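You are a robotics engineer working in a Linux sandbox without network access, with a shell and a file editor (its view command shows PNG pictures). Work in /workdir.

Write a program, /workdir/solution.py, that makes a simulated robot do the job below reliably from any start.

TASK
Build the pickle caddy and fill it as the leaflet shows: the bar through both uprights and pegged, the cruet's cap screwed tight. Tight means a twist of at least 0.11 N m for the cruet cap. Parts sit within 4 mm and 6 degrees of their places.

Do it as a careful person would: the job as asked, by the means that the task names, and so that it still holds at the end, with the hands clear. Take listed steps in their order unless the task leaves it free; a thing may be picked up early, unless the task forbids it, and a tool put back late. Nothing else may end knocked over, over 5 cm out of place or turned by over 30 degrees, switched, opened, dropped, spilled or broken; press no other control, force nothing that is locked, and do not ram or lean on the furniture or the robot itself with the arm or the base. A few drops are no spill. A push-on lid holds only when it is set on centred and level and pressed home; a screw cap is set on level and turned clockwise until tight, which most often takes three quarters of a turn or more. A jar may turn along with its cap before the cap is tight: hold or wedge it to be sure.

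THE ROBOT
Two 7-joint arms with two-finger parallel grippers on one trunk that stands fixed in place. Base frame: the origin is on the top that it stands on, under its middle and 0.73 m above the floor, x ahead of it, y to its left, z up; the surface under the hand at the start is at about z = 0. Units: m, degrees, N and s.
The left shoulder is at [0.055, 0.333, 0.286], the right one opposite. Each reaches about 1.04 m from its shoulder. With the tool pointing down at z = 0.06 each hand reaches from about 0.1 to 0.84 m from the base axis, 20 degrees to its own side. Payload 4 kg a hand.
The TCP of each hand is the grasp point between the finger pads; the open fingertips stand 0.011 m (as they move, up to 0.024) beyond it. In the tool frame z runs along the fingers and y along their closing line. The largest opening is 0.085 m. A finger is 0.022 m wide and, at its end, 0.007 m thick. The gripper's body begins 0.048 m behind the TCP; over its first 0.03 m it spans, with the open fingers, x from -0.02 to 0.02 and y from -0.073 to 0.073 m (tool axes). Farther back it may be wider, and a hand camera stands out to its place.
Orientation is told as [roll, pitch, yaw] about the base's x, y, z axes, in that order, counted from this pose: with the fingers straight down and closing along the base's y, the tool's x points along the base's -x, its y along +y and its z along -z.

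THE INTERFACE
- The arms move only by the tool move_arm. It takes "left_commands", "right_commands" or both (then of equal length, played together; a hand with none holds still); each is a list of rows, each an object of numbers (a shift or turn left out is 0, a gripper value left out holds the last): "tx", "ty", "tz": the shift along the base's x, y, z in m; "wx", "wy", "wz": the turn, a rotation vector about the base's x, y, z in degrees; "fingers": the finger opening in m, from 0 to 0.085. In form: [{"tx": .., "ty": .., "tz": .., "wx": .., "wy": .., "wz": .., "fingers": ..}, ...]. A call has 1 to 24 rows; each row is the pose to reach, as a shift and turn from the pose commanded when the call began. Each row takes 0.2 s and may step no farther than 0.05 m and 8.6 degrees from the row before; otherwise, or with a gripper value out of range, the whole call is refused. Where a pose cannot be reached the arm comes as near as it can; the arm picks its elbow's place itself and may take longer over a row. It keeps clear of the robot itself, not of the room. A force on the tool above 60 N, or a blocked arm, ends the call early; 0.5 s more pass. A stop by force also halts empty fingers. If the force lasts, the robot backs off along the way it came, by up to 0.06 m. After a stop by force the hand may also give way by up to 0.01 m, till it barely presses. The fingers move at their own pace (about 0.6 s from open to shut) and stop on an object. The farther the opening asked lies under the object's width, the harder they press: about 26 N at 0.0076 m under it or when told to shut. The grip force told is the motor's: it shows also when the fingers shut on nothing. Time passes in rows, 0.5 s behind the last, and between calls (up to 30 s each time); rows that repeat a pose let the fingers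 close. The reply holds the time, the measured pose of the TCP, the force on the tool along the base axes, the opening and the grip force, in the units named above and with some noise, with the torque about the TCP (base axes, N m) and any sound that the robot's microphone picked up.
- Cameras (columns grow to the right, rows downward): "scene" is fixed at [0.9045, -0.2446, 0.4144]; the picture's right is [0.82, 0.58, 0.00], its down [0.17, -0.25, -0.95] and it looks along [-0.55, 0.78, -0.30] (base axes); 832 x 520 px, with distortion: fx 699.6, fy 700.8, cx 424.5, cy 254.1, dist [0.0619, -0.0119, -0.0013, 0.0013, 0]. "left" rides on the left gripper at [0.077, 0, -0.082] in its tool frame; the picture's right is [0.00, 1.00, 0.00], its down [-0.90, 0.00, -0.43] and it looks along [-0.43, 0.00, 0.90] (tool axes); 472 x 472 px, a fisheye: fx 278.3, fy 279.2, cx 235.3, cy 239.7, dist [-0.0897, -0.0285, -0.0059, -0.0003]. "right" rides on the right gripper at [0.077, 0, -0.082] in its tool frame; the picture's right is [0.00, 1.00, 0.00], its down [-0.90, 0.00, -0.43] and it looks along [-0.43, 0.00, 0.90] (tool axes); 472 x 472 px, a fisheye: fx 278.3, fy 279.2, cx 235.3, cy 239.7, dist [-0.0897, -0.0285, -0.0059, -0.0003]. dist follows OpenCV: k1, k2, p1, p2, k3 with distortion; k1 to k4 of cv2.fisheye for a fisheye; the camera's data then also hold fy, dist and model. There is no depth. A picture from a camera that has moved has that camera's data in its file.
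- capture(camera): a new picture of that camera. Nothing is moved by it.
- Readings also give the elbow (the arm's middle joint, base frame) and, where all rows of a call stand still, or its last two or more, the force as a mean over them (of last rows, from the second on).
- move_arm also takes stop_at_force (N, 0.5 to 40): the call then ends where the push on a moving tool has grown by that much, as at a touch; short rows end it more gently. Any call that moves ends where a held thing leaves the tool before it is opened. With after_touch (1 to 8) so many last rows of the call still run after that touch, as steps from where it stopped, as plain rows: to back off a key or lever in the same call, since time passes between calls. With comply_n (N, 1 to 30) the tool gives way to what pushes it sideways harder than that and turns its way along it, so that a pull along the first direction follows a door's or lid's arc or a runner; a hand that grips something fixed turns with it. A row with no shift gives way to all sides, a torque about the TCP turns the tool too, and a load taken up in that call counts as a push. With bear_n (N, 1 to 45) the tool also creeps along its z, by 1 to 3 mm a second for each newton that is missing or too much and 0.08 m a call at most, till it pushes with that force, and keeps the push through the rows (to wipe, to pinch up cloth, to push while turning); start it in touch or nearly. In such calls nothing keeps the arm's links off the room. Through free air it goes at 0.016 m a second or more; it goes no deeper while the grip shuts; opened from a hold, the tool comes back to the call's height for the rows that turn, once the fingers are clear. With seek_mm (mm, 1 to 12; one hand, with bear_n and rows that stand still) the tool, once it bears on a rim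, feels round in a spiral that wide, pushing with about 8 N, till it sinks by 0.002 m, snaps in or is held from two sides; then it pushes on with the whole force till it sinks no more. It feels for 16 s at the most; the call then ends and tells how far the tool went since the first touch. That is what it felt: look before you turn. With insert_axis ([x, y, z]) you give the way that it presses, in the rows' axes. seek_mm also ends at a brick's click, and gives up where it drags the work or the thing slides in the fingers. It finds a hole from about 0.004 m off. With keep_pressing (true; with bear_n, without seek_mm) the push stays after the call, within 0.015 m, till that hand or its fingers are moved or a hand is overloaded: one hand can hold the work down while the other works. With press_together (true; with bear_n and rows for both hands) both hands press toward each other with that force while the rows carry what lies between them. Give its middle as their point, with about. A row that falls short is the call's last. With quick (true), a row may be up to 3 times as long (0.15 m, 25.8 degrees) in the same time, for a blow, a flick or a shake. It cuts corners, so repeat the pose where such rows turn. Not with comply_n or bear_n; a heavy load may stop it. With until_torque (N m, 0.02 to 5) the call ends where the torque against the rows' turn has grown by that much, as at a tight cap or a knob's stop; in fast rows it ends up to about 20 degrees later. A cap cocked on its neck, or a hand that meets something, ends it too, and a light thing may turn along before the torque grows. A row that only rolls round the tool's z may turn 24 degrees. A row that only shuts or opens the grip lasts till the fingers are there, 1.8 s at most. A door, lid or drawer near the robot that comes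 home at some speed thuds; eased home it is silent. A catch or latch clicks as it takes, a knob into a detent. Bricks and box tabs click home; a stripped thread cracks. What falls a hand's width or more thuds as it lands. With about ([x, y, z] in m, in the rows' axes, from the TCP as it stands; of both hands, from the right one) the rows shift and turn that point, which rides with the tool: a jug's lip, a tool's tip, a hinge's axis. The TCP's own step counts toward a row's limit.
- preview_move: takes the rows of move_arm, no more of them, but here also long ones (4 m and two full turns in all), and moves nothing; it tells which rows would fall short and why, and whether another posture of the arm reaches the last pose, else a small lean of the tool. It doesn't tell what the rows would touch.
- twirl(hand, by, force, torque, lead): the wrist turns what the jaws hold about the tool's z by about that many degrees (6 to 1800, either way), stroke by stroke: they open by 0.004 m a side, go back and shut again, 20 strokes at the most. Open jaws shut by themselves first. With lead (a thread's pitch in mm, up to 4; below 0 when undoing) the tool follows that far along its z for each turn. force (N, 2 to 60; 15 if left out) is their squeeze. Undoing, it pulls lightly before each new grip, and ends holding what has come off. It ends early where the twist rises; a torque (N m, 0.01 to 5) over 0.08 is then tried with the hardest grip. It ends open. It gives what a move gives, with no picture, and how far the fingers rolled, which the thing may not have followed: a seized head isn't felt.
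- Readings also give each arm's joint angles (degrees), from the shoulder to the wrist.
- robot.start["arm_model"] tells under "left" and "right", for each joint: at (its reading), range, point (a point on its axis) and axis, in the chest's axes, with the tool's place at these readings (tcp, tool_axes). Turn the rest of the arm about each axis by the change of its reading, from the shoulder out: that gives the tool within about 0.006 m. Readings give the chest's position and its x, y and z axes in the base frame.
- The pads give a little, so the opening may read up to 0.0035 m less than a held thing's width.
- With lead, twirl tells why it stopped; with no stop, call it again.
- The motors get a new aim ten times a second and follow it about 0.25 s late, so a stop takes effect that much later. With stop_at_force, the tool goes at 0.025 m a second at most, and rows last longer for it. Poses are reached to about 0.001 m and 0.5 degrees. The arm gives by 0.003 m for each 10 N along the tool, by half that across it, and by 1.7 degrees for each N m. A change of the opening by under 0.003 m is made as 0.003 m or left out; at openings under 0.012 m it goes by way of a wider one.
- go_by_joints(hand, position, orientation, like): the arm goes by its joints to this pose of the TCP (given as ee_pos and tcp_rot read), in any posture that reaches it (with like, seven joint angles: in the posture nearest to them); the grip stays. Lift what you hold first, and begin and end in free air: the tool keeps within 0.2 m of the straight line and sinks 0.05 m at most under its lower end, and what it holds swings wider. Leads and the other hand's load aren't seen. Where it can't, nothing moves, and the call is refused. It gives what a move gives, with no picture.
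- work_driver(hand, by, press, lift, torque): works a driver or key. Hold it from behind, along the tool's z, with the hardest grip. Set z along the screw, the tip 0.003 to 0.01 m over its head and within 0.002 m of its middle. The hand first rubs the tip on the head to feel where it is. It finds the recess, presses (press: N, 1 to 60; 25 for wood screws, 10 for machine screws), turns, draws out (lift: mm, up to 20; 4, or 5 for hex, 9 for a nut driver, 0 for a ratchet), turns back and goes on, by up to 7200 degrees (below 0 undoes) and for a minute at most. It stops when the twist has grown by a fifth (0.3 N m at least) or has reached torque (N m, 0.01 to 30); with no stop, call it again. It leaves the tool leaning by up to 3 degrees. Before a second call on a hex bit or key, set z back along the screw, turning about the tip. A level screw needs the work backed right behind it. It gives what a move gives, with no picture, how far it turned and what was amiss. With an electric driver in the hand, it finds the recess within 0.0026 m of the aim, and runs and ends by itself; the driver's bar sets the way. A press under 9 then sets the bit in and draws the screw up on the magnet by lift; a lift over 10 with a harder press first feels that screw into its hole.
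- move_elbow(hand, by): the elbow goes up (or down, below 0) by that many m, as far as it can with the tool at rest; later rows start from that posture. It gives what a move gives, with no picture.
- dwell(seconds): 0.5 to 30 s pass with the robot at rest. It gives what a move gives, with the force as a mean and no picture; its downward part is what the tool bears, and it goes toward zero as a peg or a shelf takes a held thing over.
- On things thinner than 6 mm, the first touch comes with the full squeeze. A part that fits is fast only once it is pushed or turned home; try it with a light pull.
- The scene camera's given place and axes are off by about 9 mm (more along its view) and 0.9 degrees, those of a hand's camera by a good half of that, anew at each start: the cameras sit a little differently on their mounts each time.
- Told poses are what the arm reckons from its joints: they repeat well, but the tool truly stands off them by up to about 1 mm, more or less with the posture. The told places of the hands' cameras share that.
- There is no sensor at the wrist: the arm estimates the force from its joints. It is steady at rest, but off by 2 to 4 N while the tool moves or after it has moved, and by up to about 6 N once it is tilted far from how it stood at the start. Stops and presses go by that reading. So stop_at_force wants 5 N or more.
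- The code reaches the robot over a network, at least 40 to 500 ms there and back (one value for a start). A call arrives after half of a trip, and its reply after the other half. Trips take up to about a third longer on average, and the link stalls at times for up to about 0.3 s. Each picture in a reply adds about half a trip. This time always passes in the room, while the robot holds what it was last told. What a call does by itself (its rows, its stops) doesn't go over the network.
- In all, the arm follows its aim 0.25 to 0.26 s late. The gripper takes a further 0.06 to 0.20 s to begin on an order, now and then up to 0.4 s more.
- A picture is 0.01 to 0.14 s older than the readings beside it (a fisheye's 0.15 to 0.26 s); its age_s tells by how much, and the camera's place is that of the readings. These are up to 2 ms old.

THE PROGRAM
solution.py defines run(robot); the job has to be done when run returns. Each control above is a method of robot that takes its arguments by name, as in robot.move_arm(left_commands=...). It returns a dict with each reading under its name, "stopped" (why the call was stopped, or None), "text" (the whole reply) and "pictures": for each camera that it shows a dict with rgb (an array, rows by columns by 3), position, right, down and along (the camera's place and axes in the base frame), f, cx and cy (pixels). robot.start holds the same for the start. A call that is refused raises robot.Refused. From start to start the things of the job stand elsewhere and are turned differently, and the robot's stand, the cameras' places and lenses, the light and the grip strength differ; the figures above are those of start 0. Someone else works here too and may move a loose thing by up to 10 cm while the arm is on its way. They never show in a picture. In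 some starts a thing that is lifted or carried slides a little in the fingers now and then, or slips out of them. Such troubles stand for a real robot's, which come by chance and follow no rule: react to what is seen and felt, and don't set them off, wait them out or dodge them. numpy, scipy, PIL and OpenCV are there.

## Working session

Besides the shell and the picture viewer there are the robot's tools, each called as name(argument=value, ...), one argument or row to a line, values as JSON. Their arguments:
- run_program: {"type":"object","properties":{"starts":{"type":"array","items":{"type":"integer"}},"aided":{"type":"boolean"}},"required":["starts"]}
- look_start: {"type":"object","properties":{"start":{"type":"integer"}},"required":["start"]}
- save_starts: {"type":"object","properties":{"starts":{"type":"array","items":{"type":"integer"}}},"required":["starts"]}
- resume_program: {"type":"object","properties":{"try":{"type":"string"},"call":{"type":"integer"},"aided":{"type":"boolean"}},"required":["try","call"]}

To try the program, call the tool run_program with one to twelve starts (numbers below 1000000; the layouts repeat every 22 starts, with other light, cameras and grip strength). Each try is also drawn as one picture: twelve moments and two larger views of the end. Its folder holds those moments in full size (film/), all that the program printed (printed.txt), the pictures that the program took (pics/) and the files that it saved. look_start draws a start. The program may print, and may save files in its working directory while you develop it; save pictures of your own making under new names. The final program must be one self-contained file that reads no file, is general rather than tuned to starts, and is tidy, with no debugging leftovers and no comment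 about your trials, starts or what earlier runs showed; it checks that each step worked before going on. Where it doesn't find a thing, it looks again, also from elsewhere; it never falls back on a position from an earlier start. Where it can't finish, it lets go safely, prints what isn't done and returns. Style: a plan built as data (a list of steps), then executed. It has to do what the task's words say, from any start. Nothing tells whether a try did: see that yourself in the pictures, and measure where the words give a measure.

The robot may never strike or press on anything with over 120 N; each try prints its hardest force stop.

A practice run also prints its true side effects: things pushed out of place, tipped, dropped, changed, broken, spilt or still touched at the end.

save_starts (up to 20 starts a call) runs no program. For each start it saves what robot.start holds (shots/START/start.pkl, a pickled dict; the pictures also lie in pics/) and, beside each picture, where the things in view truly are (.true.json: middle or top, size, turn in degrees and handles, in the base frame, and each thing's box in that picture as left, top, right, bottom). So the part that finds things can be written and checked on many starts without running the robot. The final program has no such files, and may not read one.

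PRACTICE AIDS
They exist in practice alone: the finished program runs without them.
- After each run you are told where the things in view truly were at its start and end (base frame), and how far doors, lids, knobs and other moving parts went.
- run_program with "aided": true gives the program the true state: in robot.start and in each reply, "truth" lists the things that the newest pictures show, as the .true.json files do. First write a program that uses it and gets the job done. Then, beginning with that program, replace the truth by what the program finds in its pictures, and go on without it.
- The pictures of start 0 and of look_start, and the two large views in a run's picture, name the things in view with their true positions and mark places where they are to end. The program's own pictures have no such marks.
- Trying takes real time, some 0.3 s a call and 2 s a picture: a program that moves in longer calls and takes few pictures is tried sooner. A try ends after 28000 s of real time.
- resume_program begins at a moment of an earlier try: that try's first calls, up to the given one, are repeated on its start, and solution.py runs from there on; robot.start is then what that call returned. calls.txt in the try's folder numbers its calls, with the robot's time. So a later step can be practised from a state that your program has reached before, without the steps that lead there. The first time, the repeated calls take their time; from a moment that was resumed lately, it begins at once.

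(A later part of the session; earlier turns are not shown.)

run_program(
  starts=[56,62,65,66,67,69,70,71,72,73,74,91],
  aided=true,
)

```text
start 56: the program ran to its end; ended at 94 s after 41 calls; force stops 0; side effects: none; picture: runs/039_start56/film.png
truly, at the start (base frame, m): caddy base middle [0.452, 0.703, 0.024], turned -104.0 degrees; white pickle crock middle [0.348, 0.51, 0.038], turned 108.0 degrees; blue pickle crock middle [0.302, 0.821, 0.038], turned -84.0 degrees; soy cruet middle [0.483, 0.213, 0.023], turned 1.0 degrees; chilli shaker middle [0.215, 0.999, 0.052], turned 119.0 degrees; caddy upright middle [0.43, 0.451, 0.085], turned 90.0 degrees; locking peg middle [0.46, 0.361, 0.038], turned 90.0 degrees; caddy upright middle [0.428, 0.851, 0.085], turned 90.0 degrees; locking peg middle [0.458, 0.941, 0.038], turned 90.0 degrees; carrying bar middle [0.249, 0.65, 0.02], turned 90.0 degrees; white crock lid middle [0.324, 0.356, 0.025], turned 0.0 degrees; blue crock lid middle [0.201, 0.926, 0.023], turned 174.0 degrees; cruet cap middle [0.153, 0.344, 0.012], turned -27.0 degrees; pickle caddy leaflet middle [0.095, 0.65, 0.133], turned 90.0 degrees; black board middle [0.359, 0.651, 0.015], turned 90.0 degrees; teal t-shirt middle [0.328, -0.09, 0.022], its own corners (two of the hem, then the upper outer ends) [[0.379, -0.067, 0.003], [0.324, -0.096, 0.002], [0.296, -0.028, 0.001], [0.372, -0.205, 0.002]], the middle of its top edge [0.283, -0.125, 0.002], 22% lying open
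truly, at the end (base frame, m): caddy base middle [0.452, 0.703, 0.024], turned -104.0 degrees; white pickle crock middle [0.348, 0.51, 0.038], turned 108.0 degrees; blue pickle crock middle [0.302, 0.821, 0.038], turned -84.0 degrees; soy cruet middle [0.483, 0.213, 0.023], turned 1.0 degrees; chilli shaker middle [0.215, 0.999, 0.052], turned 119.0 degrees; caddy upright middle [0.43, 0.451, 0.085], turned 90.0 degrees; locking peg middle [0.46, 0.361, 0.038], turned 90.0 degrees; caddy upright middle [0.428, 0.851, 0.085], turned 90.0 degrees; locking peg middle [0.458, 0.941, 0.038], turned 90.0 degrees; carrying bar middle [0.249, 0.65, 0.02], turned 90.0 degrees; white crock lid middle [0.324, 0.356, 0.025], turned 0.0 degrees; blue crock lid middle [0.201, 0.926, 0.023], turned 174.0 degrees; cruet cap middle [0.153, 0.344, 0.012], turned -27.0 degrees; black board middle [0.359, 0.651, 0.015], turned 90.0 degrees; teal t-shirt middle [0.328, -0.09, 0.022], its own corners (two of the hem, then the upper outer ends) [[0.379, -0.067, 0.003], [0.324, -0.096, 0.002], [0.296, -0.028, 0.001], [0.372, -0.205, 0.002]], the middle of its top edge [0.283, -0.125, 0.002], 22% lying open; folded yellow t-shirt middle [0.385, -0.395, 0.031], turned 91.0 degrees
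~~~^^^^^^^^^^^^^^^
  File "solution.py", line 2349, in g
    if before: R.say(name.upper(),before(w,R,*a))
                                  ~~~~~~^^^^^^^^
  File "solution.py", line 2357, in <lambda>
    _wrap('take',lambda w,R,r,t,h,v:R.vs(t),lambda w,R,t,h,v:'%s cost%.1f grip%s tilt%.0f roll%.0f>%.0f'%(t.name,h.cost,np.round(h.grip.point).tolist(),180-tilt_of(h.take)/DEG,polar(h.take)[3]/DEG,polar(h.leave)[3]/DEG))
                                                                                                                 ^^^^^^
AttributeError: 'NoneType' object has no attribute 'cost'

start 62: the program ran to its end; ended at 323 s after 135 calls; force stops 0; side effects: none; picture: runs/039_start62/film.png
truly, at the start (base frame, m): caddy base middle [0.408, 0.648, 0.024], turned 94.0 degrees; white pickle crock middle [0.277, 0.479, 0.038], turned 89.0 degrees; blue pickle crock middle [0.27, 0.886, 0.038], turned -127.0 degrees; soy cruet middle [0.244, 0.377, 0.049], turned -3.0 degrees; chilli shaker middle [0.261, 0.811, 0.052], turned 0.0 degrees; caddy upright middle [0.392, 0.462, 0.085], turned 89.0 degrees; locking peg middle [0.42, 0.372, 0.038], turned 89.0 degrees; caddy upright middle [0.398, 0.862, 0.085], turned 89.0 degrees; locking peg middle [0.43, 0.952, 0.038], turned 89.0 degrees; carrying bar middle [0.215, 0.665, 0.02], turned 89.0 degrees; white crock lid middle [0.353, 0.285, 0.02], turned -45.0 degrees; blue crock lid middle [0.195, 0.973, 0.025], turned -178.0 degrees; cruet cap middle [0.155, 0.358, 0.02], turned -38.0 degrees; pickle caddy leaflet middle [0.05, 0.698, 0.133], turned 89.0 degrees; teal t-shirt middle [0.278, -0.09, 0.022], its own corners (two of the hem, then the upper outer ends) [[0.329,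 -0.067, 0.003], [0.274, -0.096, 0.002], [0.246, -0.028, 0.001], [0.322, -0.205, 0.002]], the middle of its top edge [0.233, -0.125, 0.002], 22% lying open; hand mill leaflet middle [-0.177, 0.87, 0.133], turned 90.0 degrees
truly, at the end (base frame, m): caddy base middle [0.408, 0.648, 0.024], turned 94.0 degrees; white pickle crock middle [0.277, 0.479, 0.038], turned 89.0 degrees; blue pickle crock middle [0.27, 0.886, 0.038], turned -127.0 degrees; soy cruet middle [0.244, 0.377, 0.049], turned -3.0 degrees; chilli shaker middle [0.261, 0.811, 0.052], turned 0.0 degrees; caddy upright middle [0.392, 0.462, 0.085], turned 89.0 degrees; locking peg middle [0.419, 0.372, 0.038], turned -91.0 degrees; caddy upright middle [0.398, 0.862, 0.085], turned 89.0 degrees; locking peg middle [0.43, 0.952, 0.038], turned 89.0 degrees; carrying bar middle [0.215, 0.665, 0.02], turned 89.0 degrees; white crock lid middle [0.353, 0.285, 0.02], turned -45.0 degrees; blue crock lid middle [0.195, 0.973, 0.025], turned -178.0 degrees; cruet cap middle [0.155, 0.358, 0.02], turned -38.0 degrees; black board middle [0.325, 0.663, 0.015], turned 89.0 degrees; folded yellow t-shirt middle [0.335, -0.395, 0.031], turned 91.0 degrees; teal t-shirt middle [0.278, -0.09, 0.022], its own corners (two of the hem, then the upper outer ends) [[0.329, -0.067, 0.003], [0.274, -0.096, 0.002], [0.246, -0.028, 0.001], [0.322, -0.205, 0.002]], the middle of its top edge [0.233, -0.125, 0.002], 22% lying open
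peg 1 ok
~~~^^^^^^^^^^^^^^^
  File "solution.py", line 2349, in g
    if before: R.say(name.upper(),before(w,R,*a))
                                  ~~~~~~^^^^^^^^
  File "solution.py", line 2357, in <lambda>
    _wrap('take',lambda w,R,r,t,h,v:R.vs(t),lambda w,R,t,h,v:'%s cost%.1f grip%s tilt%.0f roll%.0f>%.0f'%(t.name,h.cost,np.round(h.grip.point).tolist(),180-tilt_of(h.take)/DEG,polar(h.take)[3]/DEG,polar(h.leave)[3]/DEG))
                                                                                                                 ^^^^^^
AttributeError: 'NoneType' object has no attribute 'cost'

start 65: the program ran to its end; ended at 1361 s after 495 calls; force stops 0; side effects: none; picture: runs/039_start65/film.png
truly, at the start (base frame, m): caddy base middle [0.39, 0.55, 0.024], turned 90.0 degrees; white pickle crock middle [0.347, 0.347, 0.038], turned 28.0 degrees; blue pickle crock middle [0.541, 0.803, 0.033], turned 151.0 degrees; soy cruet middle [0.474, 0.167, 0.037], turned -154.0 degrees; chilli shaker middle [0.512, 0.894, 0.052], turned -69.0 degrees; caddy upright middle [0.44, 0.35, 0.085], turned 90.0 degrees; locking peg middle [0.47, 0.26, 0.038], turned 90.0 degrees; caddy upright middle [0.44, 0.75, 0.085], turned 90.0 degrees; locking peg middle [0.47, 0.84, 0.038], turned 90.0 degrees; carrying bar middle [0.26, 0.55, 0.02], turned 90.0 degrees; white crock lid middle [0.378, 0.244, 0.025], turned -59.0 degrees; blue crock lid middle [0.288, 0.779, 0.025], turned 32.0 degrees; cruet cap middle [0.225, 0.281, 0.026], turned -48.0 degrees; black board middle [0.37, 0.55, 0.015], turned 90.0 degrees; teal t-shirt middle [0.328, -0.19, 0.022], its own corners (two of the hem, then the upper outer ends) [[0.379, -0.167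, 0.003], [0.324, -0.196, 0.002], [0.296, -0.128, 0.001], [0.372, -0.305, 0.002]], the middle of its top edge [0.283, -0.225, 0.002], 22% lying open; pickle caddy leaflet middle [0.091, 0.643, 0.133], turned 88.0 degrees
truly, at the end (base frame, m): caddy base middle [0.39, 0.55, 0.024], turned 90.0 degrees; white pickle crock middle [0.347, 0.347, 0.038], turned 28.0 degrees; blue pickle crock middle [0.541, 0.803, 0.033], turned 152.0 degrees; soy cruet middle [0.474, 0.167, 0.037], turned -154.0 degrees; chilli shaker middle [0.512, 0.894, 0.052], turned -69.0 degrees; caddy upright middle [0.44, 0.35, 0.085], turned 90.0 degrees; locking peg middle [0.471, 0.26, 0.038], turned 89.0 degrees; caddy upright middle [0.44, 0.75, 0.085], turned 90.0 degrees; locking peg middle [0.375, 0.849, 0.016], turned 43.0 degrees; carrying bar middle [0.26, 0.55, 0.02], turned 90.0 degrees; white crock lid middle [0.378, 0.244, 0.025], turned -59.0 degrees; blue crock lid middle [0.288, 0.779, 0.025], turned 32.0 degrees; cruet cap middle [0.225, 0.281, 0.026], turned -48.0 degrees; teal t-shirt middle [0.328, -0.19, 0.022], its own corners (two of the hem, then the upper outer ends) [[0.379, -0.167, 0.003], [0.324, -0.196, 0.002], [0.296, -0.128, 0.001], [0.372, -0.305, 0.002]], the middle of its top edge [0.283, -0.225, 0.002], 22% lying open; folded yellow t-shirt middle [0.385, -0.495, 0.031], turned 91.0 degrees; pickle caddy leaflet middle [0.091, 0.643, 0.133], turned 88.0 degrees
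peg 1 ok
peg 2: the peg 2 could not be set right
peg 2: the peg 2 could not be set right
peg 2: the peg 2 could not be set right
peg 2: the peg 2 could not be set right
peg 2 GAVE UP

start 66: the program ran to its end; ended at 206 s after 109 calls; force stops 0; side effects: none; picture: runs/039_start66/film.png
truly, at the start (base frame, m): caddy base middle [0.35, 0.693, 0.024], turned 86.0 degrees; white pickle crock middle [0.337, 0.479, 0.038], turned -11.0 degrees; blue pickle crock middle [0.362, 0.98, 0.038], turned 179.0 degrees; soy cruet middle [0.479, 0.212, 0.023], turned -10.0 degrees; chilli shaker middle [0.514, 0.738, 0.052], turned 63.0 degrees; caddy upright middle [0.44, 0.45, 0.085], turned 90.0 degrees; locking peg middle [0.47, 0.36, 0.038], turned 90.0 degrees; caddy upright middle [0.44, 0.85, 0.085], turned 90.0 degrees; locking peg middle [0.47, 0.94, 0.038], turned 90.0 degrees; carrying bar middle [0.228, 0.587, 0.02], turned 95.0 degrees; white crock lid middle [0.285, 0.317, 0.025], turned 106.0 degrees; blue crock lid middle [0.274, 0.875, 0.025], turned 106.0 degrees; cruet cap middle [0.249, 0.386, 0.026], turned 41.0 degrees; pickle caddy leaflet middle [0.089, 0.653, 0.133], turned 91.0 degrees; teal t-shirt middle [0.328, -0.09, 0.022], its own corners (two of the hem, then the upper outer ends) [[0.379, -0.067, 0.003], [0.324, -0.096, 0.002], [0.296, -0.028, 0.001], [0.372, -0.205, 0.002]], the middle of its top edge [0.283, -0.125, 0.002], 22% lying open; black board middle [0.37, 0.65, 0.015], turned 90.0 degrees
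truly, at the end (base frame, m): caddy base middle [0.35, 0.693, 0.024], turned 86.0 degrees; white pickle crock middle [0.337, 0.479, 0.038], turned -11.0 degrees; blue pickle crock middle [0.362, 0.98, 0.038], turned 179.0 degrees; soy cruet middle [0.479, 0.212, 0.023], turned -10.0 degrees; chilli shaker middle [0.514, 0.738, 0.052], turned 63.0 degrees; caddy upright middle [0.44, 0.45, 0.085], turned 90.0 degrees; locking peg middle [0.47, 0.36, 0.038], turned -91.0 degrees; caddy upright middle [0.44, 0.85, 0.085], turned 90.0 degrees; locking peg middle [0.47, 0.94, 0.038], turned 90.0 degrees; carrying bar middle [0.228, 0.587, 0.02], turned 95.0 degrees; white crock lid middle [0.285, 0.317, 0.025], turned 106.0 degrees; blue crock lid middle [0.274, 0.875, 0.025], turned 106.0 degrees; cruet cap middle [0.249, 0.386, 0.026], turned 41.0 degrees; black board middle [0.37, 0.65, 0.015], turned 90.0 degrees; teal t-shirt middle [0.328, -0.09, 0.022], its own corners (two of the hem, then the upper outer ends) [[0.379, -0.067, 0.003], [0.324, -0.096, 0.002], [0.296, -0.028, 0.001], [0.372, -0.205, 0.002]], the middle of its top edge [0.283, -0.125, 0.002], 22% lying open; folded yellow t-shirt middle [0.385, -0.395, 0.031], turned 91.0 degrees
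peg 1 ok
~~~^^^^^^^^^^^^^^^
  File "solution.py", line 2349, in g
    if before: R.say(name.upper(),before(w,R,*a))
                                  ~~~~~~^^^^^^^^
  File "solution.py", line 2357, in <lambda>
    _wrap('take',lambda w,R,r,t,h,v:R.vs(t),lambda w,R,t,h,v:'%s cost%.1f grip%s tilt%.0f roll%.0f>%.0f'%(t.name,h.cost,np.round(h.grip.point).tolist(),180-tilt_of(h.take)/DEG,polar(h.take)[3]/DEG,polar(h.leave)[3]/DEG))
                                                                                                                 ^^^^^^
AttributeError: 'NoneType' object has no attribute 'cost'

start 67: the program ran to its end; ended at 214 s after 112 calls; force stops 0; side effects: none; picture: runs/039_start67/film.png
truly, at the start (base frame, m): caddy base middle [0.361, 0.687, 0.024], turned 80.0 degrees; white pickle crock middle [0.312, 0.487, 0.038], turned 96.0 degrees; blue pickle crock middle [0.309, 0.855, 0.038], turned 66.0 degrees; soy cruet middle [0.316, 0.275, 0.023], turned 179.0 degrees; chilli shaker middle [0.224, 1.123, 0.017], turned -2.0 degrees; caddy upright middle [0.406, 0.501, 0.085], turned 90.0 degrees; locking peg middle [0.436, 0.411, 0.038], turned 90.0 degrees; caddy upright middle [0.405, 0.901, 0.085], turned 90.0 degrees; locking peg middle [0.434, 0.991, 0.038], turned 90.0 degrees; carrying bar middle [0.225, 0.7, 0.02], turned 90.0 degrees; white crock lid middle [0.43, 0.332, 0.022], turned 49.0 degrees; blue crock lid middle [0.232, 0.976, 0.025], turned 117.0 degrees; cruet cap middle [0.207, 0.512, 0.026], turned 81.0 degrees; pickle caddy leaflet middle [0.059, 0.643, 0.133], turned 92.0 degrees; teal t-shirt middle [0.278, -0.04, 0.022], its own corners (two of the hem, then the upper outer ends)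 [[0.329, -0.017, 0.003], [0.274, -0.046, 0.002], [0.246, 0.022, 0.001], [0.322, -0.155, 0.002]], the middle of its top edge [0.233, -0.075, 0.002], 22% lying open; hand mill leaflet middle [-0.177, 0.92, 0.133], turned 90.0 degrees
truly, at the end (base frame, m): caddy base middle [0.361, 0.687, 0.024], turned 80.0 degrees; white pickle crock middle [0.312, 0.487, 0.038], turned 96.0 degrees; blue pickle crock middle [0.309, 0.855, 0.038], turned 66.0 degrees; soy cruet middle [0.316, 0.275, 0.023], turned 179.0 degrees; chilli shaker middle [0.224, 1.123, 0.017], turned -2.0 degrees; caddy upright middle [0.406, 0.501, 0.085], turned 90.0 degrees; locking peg middle [0.436, 0.411, 0.038], turned -91.0 degrees; caddy upright middle [0.405, 0.901, 0.085], turned 90.0 degrees; locking peg middle [0.434, 0.991, 0.038], turned 90.0 degrees; carrying bar middle [0.225, 0.7, 0.02], turned 90.0 degrees; white crock lid middle [0.43, 0.332, 0.022], turned 49.0 degrees; blue crock lid middle [0.232, 0.976, 0.025], turned 117.0 degrees; cruet cap middle [0.207, 0.512, 0.026], turned 81.0 degrees; black board middle [0.335, 0.7, 0.015], turned 90.0 degrees; folded yellow t-shirt middle [0.335, -0.345, 0.031], turned 91.0 degrees; folded yellow t-shirt middle [0.325, -0.349, 0.01], turned 89.0 degrees
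peg 1 ok
~~~^^^^^^^^^^^^^^^
  File "solution.py", line 2349, in g
    if before: R.say(name.upper(),before(w,R,*a))
                                  ~~~~~~^^^^^^^^
  File "solution.py", line 2357, in <lambda>
    _wrap('take',lambda w,R,r,t,h,v:R.vs(t),lambda w,R,t,h,v:'%s cost%.1f grip%s tilt%.0f roll%.0f>%.0f'%(t.name,h.cost,np.round(h.grip.point).tolist(),180-tilt_of(h.take)/DEG,polar(h.take)[3]/DEG,polar(h.leave)[3]/DEG))
                                                                                                                 ^^^^^^
AttributeError: 'NoneType' object has no attribute 'cost'

start 69: the program ran to its end; ended at 583 s after 230 calls; force stops 0; side effects: caddy peg0 on the floor; picture: runs/039_start69/film.png
truly, at the start (base frame, m): caddy base middle [0.358, 0.597, 0.024], turned 3.0 degrees; white pickle crock middle [0.483, 0.415, 0.035], turned -168.0 degrees; blue pickle crock middle [0.275, 0.785, 0.038], turned 90.0 degrees; soy cruet middle [0.368, 0.216, 0.037], turned 124.0 degrees; chilli shaker middle [0.299, 0.719, 0.052], turned 33.0 degrees; caddy upright middle [0.39, 0.4, 0.085], turned 90.0 degrees; locking peg middle [0.42, 0.31, 0.038], turned 90.0 degrees; caddy upright middle [0.39, 0.8, 0.085], turned 90.0 degrees; locking peg middle [0.42, 0.89, 0.038], turned 90.0 degrees; carrying bar middle [0.21, 0.6, 0.02], turned 90.0 degrees; white crock lid middle [0.233, 0.274, 0.025], turned 94.0 degrees; blue crock lid middle [0.195, 0.84, 0.025], turned 79.0 degrees; cruet cap middle [0.152, 0.353, 0.014], turned 93.0 degrees; pickle caddy leaflet middle [0.045, 0.675, 0.133], turned 90.0 degrees; teal t-shirt middle [0.278, -0.14, 0.022], its own corners (two of the hem, then the upper outer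 ends) [[0.329, -0.117, 0.003], [0.274, -0.146, 0.002], [0.246, -0.078, 0.001], [0.322, -0.255, 0.002]], the middle of its top edge [0.233, -0.175, 0.002], 22% lying open; black board middle [0.32, 0.6, 0.015], turned 90.0 degrees
truly, at the end (base frame, m): caddy base middle [0.358, 0.597, 0.024], turned 3.0 degrees; white pickle crock middle [0.483, 0.415, 0.034], turned -168.0 degrees; blue pickle crock middle [0.275, 0.785, 0.038], turned 90.0 degrees; soy cruet middle [0.368, 0.216, 0.037], turned 124.0 degrees; chilli shaker middle [0.299, 0.719, 0.052], turned 33.0 degrees; caddy upright middle [0.39, 0.4, 0.085], turned 90.0 degrees; caddy upright middle [0.39, 0.793, 0.085], turned 90.0 degrees; locking peg middle [0.421, 0.889, 0.038], turned 90.0 degrees; carrying bar middle [0.21, 0.6, 0.02], turned 90.0 degrees; white crock lid middle [0.233, 0.274, 0.025], turned 94.0 degrees; blue crock lid middle [0.195, 0.84, 0.025], turned 79.0 degrees; cruet cap middle [0.152, 0.353, 0.014], turned 93.0 degrees; black board middle [0.32, 0.6, 0.015], turned 90.0 degrees; teal t-shirt middle [0.278, -0.14, 0.022], its own corners (two of the hem, then the upper outer ends) [[0.329, -0.117, 0.003], [0.274, -0.146, 0.002], [0.246, -0.078, 0.001], [0.322, -0.255, 0.002]], the middle of its top edge [0.233, -0.175, 0.002], 22% lying open; folded yellow t-shirt middle [0.335, -0.445, 0.031], turned 91.0 degrees; folded yellow t-shirt middle [0.325, -0.449, 0.01], turned 89.0 degrees
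peg 1: the peg 1 could not be set right
peg 1: the peg 1 cannot be reached
peg 1: the peg 1 cannot be reached
peg 1: the peg 1 cannot be reached
peg 1 GAVE UP
~~~^^^^^^^^^^^^^^^
  File "solution.py", line 2349, in g
    if before: R.say(name.upper(),before(w,R,*a))
                                  ~~~~~~^^^^^^^^
  File "solution.py", line 2357, in <lambda>
    _wrap('take',lambda w,R,r,t,h,v:R.vs(t),lambda w,R,t,h,v:'%s cost%.1f grip%s tilt%.0f roll%.0f>%.0f'%(t.name,h.cost,np.round(h.grip.point).tolist(),180-tilt_of(h.take)/DEG,polar(h.take)[3]/DEG,polar(h.leave)[3]/DEG))
                                                                                                                 ^^^^^^
AttributeError: 'NoneType' object has no attribute 'cost'

start 70: the program ran to its end; ended at 165 s after 91 calls; force stops 0; side effects: none; picture: runs/039_start70/film.png
truly, at the start (base frame, m): caddy base middle [0.466, 0.584, 0.024], turned 99.0 degrees; white pickle crock middle [0.325, 0.465, 0.038], turned 90.0 degrees; blue pickle crock middle [0.31, 0.873, 0.038], turned 101.0 degrees; soy cruet middle [0.352, 0.265, 0.037], turned 88.0 degrees; chilli shaker middle [0.304, 0.942, 0.052], turned 21.0 degrees; caddy upright middle [0.44, 0.45, 0.085], turned 90.0 degrees; locking peg middle [0.47, 0.36, 0.038], turned 90.0 degrees; caddy upright middle [0.44, 0.85, 0.085], turned 90.0 degrees; locking peg middle [0.47, 0.94, 0.038], turned 90.0 degrees; carrying bar middle [0.26, 0.65, 0.02], turned 90.0 degrees; white crock lid middle [0.311, 0.341, 0.025], turned 8.0 degrees; blue crock lid middle [0.196, 0.964, 0.019], turned -42.0 degrees; cruet cap middle [0.205, 0.335, 0.02], turned 98.0 degrees; black board middle [0.37, 0.65, 0.015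], turned 90.0 degrees; teal t-shirt middle [0.328, -0.09, 0.022], its own corners (two of the hem, then the upper outer ends) [[0.379, -0.067, 0.003], [0.324, -0.096, 0.002], [0.296, -0.028, 0.001], [0.372, -0.205, 0.002]], the middle of its top edge [0.283, -0.125, 0.002], 22% lying open; pickle caddy leaflet middle [0.104, 0.661, 0.133], turned 91.0 degrees
truly, at the end (base frame, m): caddy base middle [0.466, 0.584, 0.024], turned 99.0 degrees; white pickle crock middle [0.325, 0.465, 0.038], turned 90.0 degrees; blue pickle crock middle [0.31, 0.873, 0.038], turned 101.0 degrees; soy cruet middle [0.352, 0.265, 0.037], turned 88.0 degrees; chilli shaker middle [0.304, 0.942, 0.052], turned 21.0 degrees; caddy upright middle [0.44, 0.45, 0.085], turned 90.0 degrees; locking peg middle [0.47, 0.36, 0.038], turned -90.0 degrees; caddy upright middle [0.44, 0.85, 0.085], turned 90.0 degrees; locking peg middle [0.47, 0.94, 0.038], turned 90.0 degrees; carrying bar middle [0.26, 0.65, 0.02], turned 90.0 degrees; white crock lid middle [0.311, 0.341, 0.025], turned 8.0 degrees; blue crock lid middle [0.196, 0.964, 0.019], turned -42.0 degrees; cruet cap middle [0.205, 0.335, 0.02], turned 98.0 degrees; black board middle [0.37, 0.65, 0.015], turned 90.0 degrees; teal t-shirt middle [0.328, -0.09, 0.022], its own corners (two of the hem, then the upper outer ends) [[0.379, -0.067, 0.003], [0.324, -0.096, 0.002], [0.296, -0.028, 0.001], [0.372, -0.205, 0.002]], the middle of its top edge [0.283, -0.125, 0.002], 22% lying open; folded yellow t-shirt middle [0.385, -0.395, 0.031], turned 91.0 degrees
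peg 1 ok
~~~^^^^^^^^^^^^^^^
  File "solution.py", line 2349, in g
    if before: R.say(name.upper(),before(w,R,*a))
                                  ~~~~~~^^^^^^^^
  File "solution.py", line 2357, in <lambda>
    _wrap('take',lambda w,R,r,t,h,v:R.vs(t),lambda w,R,t,h,v:'%s cost%.1f grip%s tilt%.0f roll%.0f>%.0f'%(t.name,h.cost,np.round(h.grip.point).tolist(),180-tilt_of(h.take)/DEG,polar(h.take)[3]/DEG,polar(h.leave)[3]/DEG))
                                                                                                                 ^^^^^^
AttributeError: 'NoneType' object has no attribute 'cost'

start 71: the program ran to its end; ended at 250 s after 110 calls; force stops 0; side effects: none; picture: runs/039_start71/film.png
truly, at the start (base frame, m): caddy base middle [0.43, 0.686, 0.024], turned 87.0 degrees; white pickle crock middle [0.541, 0.471, 0.033], turned -96.0 degrees; blue pickle crock middle [0.379, 1.023, 0.034], turned 104.0 degrees; soy cruet middle [0.346, 0.266, 0.037], turned -144.0 degrees; chilli shaker middle [0.351, 0.913, 0.052], turned -130.0 degrees; caddy upright middle [0.44, 0.45, 0.085], turned 90.0 degrees; locking peg middle [0.47, 0.36, 0.038], turned 90.0 degrees; caddy upright middle [0.44, 0.85, 0.085], turned 90.0 degrees; locking peg middle [0.47, 0.94, 0.038], turned 90.0 degrees; carrying bar middle [0.246, 0.674, 0.02], turned 104.0 degrees; white crock lid middle [0.26, 0.313, 0.025], turned -88.0 degrees; blue crock lid middle [0.266, 0.892, 0.025], turned -61.0 degrees; cruet cap middle [0.236, 0.428, 0.026], turned -158.0 degrees; pickle caddy leaflet middle [0.091, 0.626, 0.133], turned 91.0 degrees; teal t-shirt middle [0.328, -0.09, 0.022], its own corners (two of the hem, then the upper outer ends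) [[0.379, -0.067, 0.003], [0.324, -0.096, 0.002], [0.296, -0.028, 0.001], [0.372, -0.205, 0.002]], the middle of its top edge [0.283, -0.125, 0.002], 22% lying open; black board middle [0.37, 0.65, 0.015], turned 90.0 degrees
truly, at the end (base frame, m): caddy base middle [0.43, 0.686, 0.024], turned 87.0 degrees; white pickle crock middle [0.541, 0.471, 0.033], turned -96.0 degrees; blue pickle crock middle [0.379, 1.024, 0.034], turned 104.0 degrees; soy cruet middle [0.346, 0.266, 0.037], turned -144.0 degrees; chilli shaker middle [0.351, 0.913, 0.052], turned -130.0 degrees; caddy upright middle [0.44, 0.45, 0.085], turned 90.0 degrees; locking peg middle [0.47, 0.36, 0.038], turned -91.0 degrees; caddy upright middle [0.44, 0.85, 0.085], turned 90.0 degrees; locking peg middle [0.47, 0.94, 0.038], turned 90.0 degrees; carrying bar middle [0.246, 0.674, 0.02], turned 104.0 degrees; white crock lid middle [0.26, 0.313, 0.025], turned -88.0 degrees; blue crock lid middle [0.266, 0.892, 0.025], turned -61.0 degrees; cruet cap middle [0.236, 0.428, 0.026], turned -158.0 degrees; black board middle [0.37, 0.65, 0.015], turned 90.0 degrees; teal t-shirt middle [0.328, -0.09, 0.022], its own corners (two of the hem, then the upper outer ends) [[0.379, -0.067, 0.003], [0.324, -0.096, 0.002], [0.296, -0.028, 0.001], [0.372, -0.205, 0.002]], the middle of its top edge [0.283, -0.125, 0.002], 22% lying open; folded yellow t-shirt middle [0.385, -0.395, 0.031], turned 91.0 degrees
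peg 1 ok
~~~^^^^^^^^^^^^^^^
  File "solution.py", line 2349, in g
    if before: R.say(name.upper(),before(w,R,*a))
                                  ~~~~~~^^^^^^^^
  File "solution.py", line 2357, in <lambda>
    _wrap('take',lambda w,R,r,t,h,v:R.vs(t),lambda w,R,t,h,v:'%s cost%.1f grip%s tilt%.0f roll%.0f>%.0f'%(t.name,h.cost,np.round(h.grip.point).tolist(),180-tilt_of(h.take)/DEG,polar(h.take)[3]/DEG,polar(h.leave)[3]/DEG))
                                                                                                                 ^^^^^^
AttributeError: 'NoneType' object has no attribute 'cost'

start 72: the program ran to its end; ended at 1337 s after 485 calls; force stops 0; side effects: none; picture: runs/039_start72/film.png
truly, at the start (base frame, m): caddy base middle [0.406, 0.684, 0.024], turned 1.0 degrees; white pickle crock middle [0.355, 0.441, 0.038], turned 5.0 degrees; blue pickle crock middle [0.33, 0.852, 0.038], turned -83.0 degrees; soy cruet middle [0.402, 0.306, 0.049], turned -98.0 degrees; chilli shaker middle [0.4, 1.076, 0.017], turned 3.0 degrees; caddy upright middle [0.445, 0.449, 0.085], turned 91.0 degrees; locking peg middle [0.477, 0.359, 0.038], turned 91.0 degrees; caddy upright middle [0.439, 0.848, 0.085], turned 91.0 degrees; locking peg middle [0.467, 0.939, 0.038], turned 91.0 degrees; carrying bar middle [0.272, 0.565, 0.02], turned -88.0 degrees; white crock lid middle [0.306, 0.267, 0.019], turned 141.0 degrees; blue crock lid middle [0.192, 0.964, 0.019], turned 62.0 degrees; cruet cap middle [0.212, 0.388, 0.02], turned 99.0 degrees; pickle caddy leaflet middle [0.102, 0.649, 0.133], turned 91.0 degrees; teal t-shirt middle [0.328, -0.09, 0.022], its own corners (two of the hem, then the upper outer ends) [[0.379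, -0.067, 0.003], [0.324, -0.096, 0.002], [0.296, -0.028, 0.001], [0.372, -0.205, 0.002]], the middle of its top edge [0.283, -0.125, 0.002], 22% lying open; black board middle [0.372, 0.647, 0.015], turned 91.0 degrees
truly, at the end (base frame, m): caddy base middle [0.406, 0.684, 0.024], turned 1.0 degrees; white pickle crock middle [0.355, 0.441, 0.038], turned 5.0 degrees; blue pickle crock middle [0.33, 0.852, 0.038], turned -83.0 degrees; soy cruet middle [0.402, 0.306, 0.049], turned -98.0 degrees; chilli shaker middle [0.4, 1.076, 0.017], turned 3.0 degrees; caddy upright middle [0.445, 0.449, 0.085], turned 91.0 degrees; locking peg middle [0.305, 0.951, 0.016], turned 101.0 degrees; caddy upright middle [0.439, 0.848, 0.085], turned 91.0 degrees; locking peg middle [0.468, 0.939, 0.038], turned 91.0 degrees; carrying bar middle [0.272, 0.565, 0.02], turned -88.0 degrees; white crock lid middle [0.306, 0.267, 0.019], turned 141.0 degrees; blue crock lid middle [0.192, 0.964, 0.019], turned 62.0 degrees; cruet cap middle [0.212, 0.388, 0.02], turned 98.0 degrees; teal t-shirt middle [0.328, -0.09, 0.022], its own corners (two of the hem, then the upper outer ends) [[0.379, -0.067, 0.003], [0.324, -0.096, 0.002], [0.296, -0.028, 0.001], [0.372, -0.205, 0.002]], the middle of its top edge [0.283, -0.125, 0.002], 22% lying open; folded yellow t-shirt middle [0.385, -0.395, 0.031], turned 91.0 degrees; folded yellow t-shirt middle [0.375, -0.399, 0.01], turned 89.0 degrees
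peg 1: the peg 1 could not be set right
peg 1: the peg 1 could not be set right
peg 1: the peg 1 could not be set right
peg 1: the peg 1 could not be set right
peg 1 GAVE UP

start 73: the program ran to its end; ended at 891 s after 337 calls; force stops 0; side effects: none; picture: runs/039_start73/film.png
truly, at the start (base frame, m): caddy base middle [0.363, 0.609, 0.024], turned -95.0 degrees; white pickle crock middle [0.253, 0.405, 0.038], turned -65.0 degrees; blue pickle crock middle [0.492, 0.935, 0.033], turned -23.0 degrees; soy cruet middle [0.294, 0.21, 0.037], turned -93.0 degrees; chilli shaker middle [0.302, 0.898, 0.052], turned 142.0 degrees; caddy upright middle [0.39, 0.4, 0.085], turned 90.0 degrees; locking peg middle [0.42, 0.31, 0.038], turned 90.0 degrees; caddy upright middle [0.39, 0.8, 0.085], turned 90.0 degrees; locking peg middle [0.42, 0.89, 0.038], turned 90.0 degrees; carrying bar middle [0.218, 0.691, 0.02], turned -89.0 degrees; white crock lid middle [0.305, 0.284, 0.025], turned -93.0 degrees; blue crock lid middle [0.198, 0.863, 0.025], turned -175.0 degrees; cruet cap middle [0.151, 0.297, 0.014], turned -119.0 degrees; pickle caddy leaflet middle [0.046, 0.649, 0.133], turned 89.0 degrees; teal t-shirt middle [0.278, -0.14, 0.022], its own corners (two of the hem, then the upper outer ends) [[0.329, -0.117, 0.003], [0.274, -0.146, 0.002], [0.246, -0.078, 0.001], [0.322, -0.255, 0.002]], the middle of its top edge [0.233, -0.175, 0.002], 22% lying open; black board middle [0.32, 0.6, 0.015], turned 90.0 degrees
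truly, at the end (base frame, m): caddy base middle [0.363, 0.609, 0.024], turned -95.0 degrees; white pickle crock middle [0.253, 0.405, 0.038], turned -65.0 degrees; blue pickle crock middle [0.492, 0.935, 0.033], turned -22.0 degrees; soy cruet middle [0.294, 0.21, 0.037], turned -93.0 degrees; chilli shaker middle [0.302, 0.898, 0.052], turned 142.0 degrees; caddy upright middle [0.39, 0.4, 0.085], turned 90.0 degrees; locking peg middle [0.42, 0.31, 0.038], turned 90.0 degrees; caddy upright middle [0.39, 0.8, 0.085], turned 90.0 degrees; locking peg middle [0.284, 0.798, 0.016], turned 34.0 degrees; carrying bar middle [0.218, 0.691, 0.02], turned -89.0 degrees; white crock lid middle [0.305, 0.284, 0.025], turned -93.0 degrees; blue crock lid middle [0.198, 0.863, 0.025], turned -175.0 degrees; cruet cap middle [0.151, 0.297, 0.014], turned -119.0 degrees; teal t-shirt middle [0.278, -0.14, 0.022], its own corners (two of the hem, then the upper outer ends) [[0.329, -0.117, 0.003], [0.274, -0.146, 0.002], [0.246, -0.078, 0.001], [0.322, -0.255, 0.002]], the middle of its top edge [0.233, -0.175, 0.002], 22% lying open; pickle caddy leaflet middle [0.046, 0.649, 0.133], turned 89.0 degrees; black board middle [0.32, 0.6, 0.015], turned 90.0 degrees
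peg 1: the peg 1 could not be set right
peg 1: the peg 1 could not be set right
peg 1: the peg 1 slipped out of the fingers
peg 1: the peg 1 could not be set right
peg 1 GAVE UP

start 74: the program ran to its end; ended at 89 s after 41 calls; force stops 0; side effects: none; picture: runs/039_start74/film.png
truly, at the start (base frame, m): caddy base middle [0.445, 0.618, 0.024], turned -10.0 degrees; white pickle crock middle [0.323, 0.482, 0.038], turned 90.0 degrees; blue pickle crock middle [0.321, 0.826, 0.038], turned -56.0 degrees; soy cruet middle [0.354, 0.395, 0.049], turned 3.0 degrees; chilli shaker middle [0.478, 0.753, 0.052], turned -178.0 degrees; caddy upright middle [0.438, 0.467, 0.085], turned 90.0 degrees; locking peg middle [0.468, 0.377, 0.038], turned 90.0 degrees; caddy upright middle [0.436, 0.867, 0.085], turned 90.0 degrees; locking peg middle [0.466, 0.957, 0.038], turned 90.0 degrees; carrying bar middle [0.257, 0.667, 0.02], turned 90.0 degrees; white crock lid middle [0.439, 0.291, 0.02], turned 26.0 degrees; blue crock lid middle [0.262, 0.967, 0.025], turned -76.0 degrees; cruet cap middle [0.236, 0.445, 0.026], turned 40.0 degrees; pickle caddy leaflet middle [0.094, 0.634, 0.133], turned 92.0 degrees; teal t-shirt middle [0.328, -0.09, 0.022], its own corners (two of the hem, then the upper outer ends) [[0.379, -0.067, 0.003], [0.324, -0.096, 0.002], [0.296, -0.028, 0.001], [0.372, -0.205, 0.002]], the middle of its top edge [0.283, -0.125, 0.002], 22% lying open; black board middle [0.367, 0.667, 0.015], turned 90.0 degrees
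truly, at the end (base frame, m): caddy base middle [0.445, 0.618, 0.024], turned -10.0 degrees; white pickle crock middle [0.323, 0.482, 0.038], turned 90.0 degrees; blue pickle crock middle [0.321, 0.826, 0.038], turned -56.0 degrees; soy cruet middle [0.354, 0.395, 0.049], turned 3.0 degrees; chilli shaker middle [0.478, 0.753, 0.052], turned -178.0 degrees; caddy upright middle [0.438, 0.467, 0.085], turned 90.0 degrees; locking peg middle [0.468, 0.377, 0.038], turned 90.0 degrees; caddy upright middle [0.436, 0.867, 0.085], turned 90.0 degrees; locking peg middle [0.466, 0.957, 0.038], turned 90.0 degrees; carrying bar middle [0.257, 0.667, 0.02], turned 90.0 degrees; white crock lid middle [0.439, 0.291, 0.02], turned 26.0 degrees; blue crock lid middle [0.262, 0.967, 0.025], turned -76.0 degrees; cruet cap middle [0.236, 0.445, 0.026], turned 40.0 degrees; black board middle [0.367, 0.667, 0.015], turned 90.0 degrees; teal t-shirt middle [0.328, -0.09, 0.022], its own corners (two of the hem, then the upper outer ends) [[0.379, -0.067, 0.003], [0.324, -0.096, 0.002], [0.296, -0.028, 0.001], [0.372, -0.205, 0.002]], the middle of its top edge [0.283, -0.125, 0.002], 22% lying open; folded yellow t-shirt middle [0.385, -0.395, 0.031], turned 91.0 degrees
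~~~^^^^^^^^^^^^^^^
  File "solution.py", line 2349, in g
    if before: R.say(name.upper(),before(w,R,*a))
                                  ~~~~~~^^^^^^^^
  File "solution.py", line 2357, in <lambda>
    _wrap('take',lambda w,R,r,t,h,v:R.vs(t),lambda w,R,t,h,v:'%s cost%.1f grip%s tilt%.0f roll%.0f>%.0f'%(t.name,h.cost,np.round(h.grip.point).tolist(),180-tilt_of(h.take)/DEG,polar(h.take)[3]/DEG,polar(h.leave)[3]/DEG))
                                                                                                                 ^^^^^^
AttributeError: 'NoneType' object has no attribute 'cost'

start 91: the program ran to its end; ended at 1286 s after 492 calls; force stops 0; side effects: none; picture: runs/039_start91/film.png
truly, at the start (base frame, m): caddy base middle [0.358, 0.597, 0.024], turned 3.0 degrees; white pickle crock middle [0.483, 0.415, 0.035], turned -168.0 degrees; blue pickle crock middle [0.275, 0.785, 0.038], turned 90.0 degrees; soy cruet middle [0.368, 0.216, 0.037], turned 124.0 degrees; chilli shaker middle [0.299, 0.719, 0.052], turned 33.0 degrees; caddy upright middle [0.39, 0.4, 0.085], turned 90.0 degrees; locking peg middle [0.42, 0.31, 0.038], turned 90.0 degrees; caddy upright middle [0.39, 0.8, 0.085], turned 90.0 degrees; locking peg middle [0.42, 0.89, 0.038], turned 90.0 degrees; carrying bar middle [0.21, 0.6, 0.02], turned 90.0 degrees; white crock lid middle [0.233, 0.274, 0.025], turned 94.0 degrees; blue crock lid middle [0.195, 0.84, 0.025], turned 79.0 degrees; cruet cap middle [0.152, 0.353, 0.014], turned 93.0 degrees; pickle caddy leaflet middle [0.045, 0.675, 0.133], turned 90.0 degrees; black board middle [0.32, 0.6, 0.015], turned 90.0 degrees; teal t-shirt middle [0.278, -0.14, 0.022], its own corners (two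 of the hem, then the upper outer ends) [[0.329, -0.117, 0.003], [0.274, -0.146, 0.002], [0.246, -0.078, 0.001], [0.322, -0.255, 0.002]], the middle of its top edge [0.233, -0.175, 0.002], 22% lying open
truly, at the end (base frame, m): caddy base middle [0.358, 0.597, 0.024], turned 3.0 degrees; white pickle crock middle [0.484, 0.415, 0.034], turned -168.0 degrees; blue pickle crock middle [0.275, 0.785, 0.038], turned 90.0 degrees; soy cruet middle [0.368, 0.216, 0.037], turned 124.0 degrees; chilli shaker middle [0.299, 0.719, 0.052], turned 33.0 degrees; caddy upright middle [0.39, 0.4, 0.085], turned 90.0 degrees; locking peg middle [0.42, 0.31, 0.038], turned 90.0 degrees; caddy upright middle [0.39, 0.8, 0.085], turned 90.0 degrees; locking peg middle [0.326, 0.878, 0.016], turned 67.0 degrees; carrying bar middle [0.21, 0.6, 0.02], turned 90.0 degrees; white crock lid middle [0.233, 0.274, 0.025], turned 94.0 degrees; blue crock lid middle [0.195, 0.84, 0.025], turned 79.0 degrees; cruet cap middle [0.152, 0.353, 0.014], turned 93.0 degrees; teal t-shirt middle [0.278, -0.14, 0.022], its own corners (two of the hem, then the upper outer ends) [[0.329, -0.117, 0.003], [0.274, -0.146, 0.002], [0.246, -0.078, 0.001], [0.322, -0.255, 0.002]], the middle of its top edge [0.233, -0.175, 0.002], 22% lying open; folded yellow t-shirt middle [0.335, -0.445, 0.031], turned 91.0 degrees; folded yellow t-shirt middle [0.325, -0.449, 0.01], turned 89.0 degrees
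peg 1 ok
peg 2: the peg 2 could not be set right
peg 2: the peg 2 could not be set right
peg 2: the peg 2 could not be set right
peg 2: the peg 2 could not be set right
peg 2 GAVE UP
```

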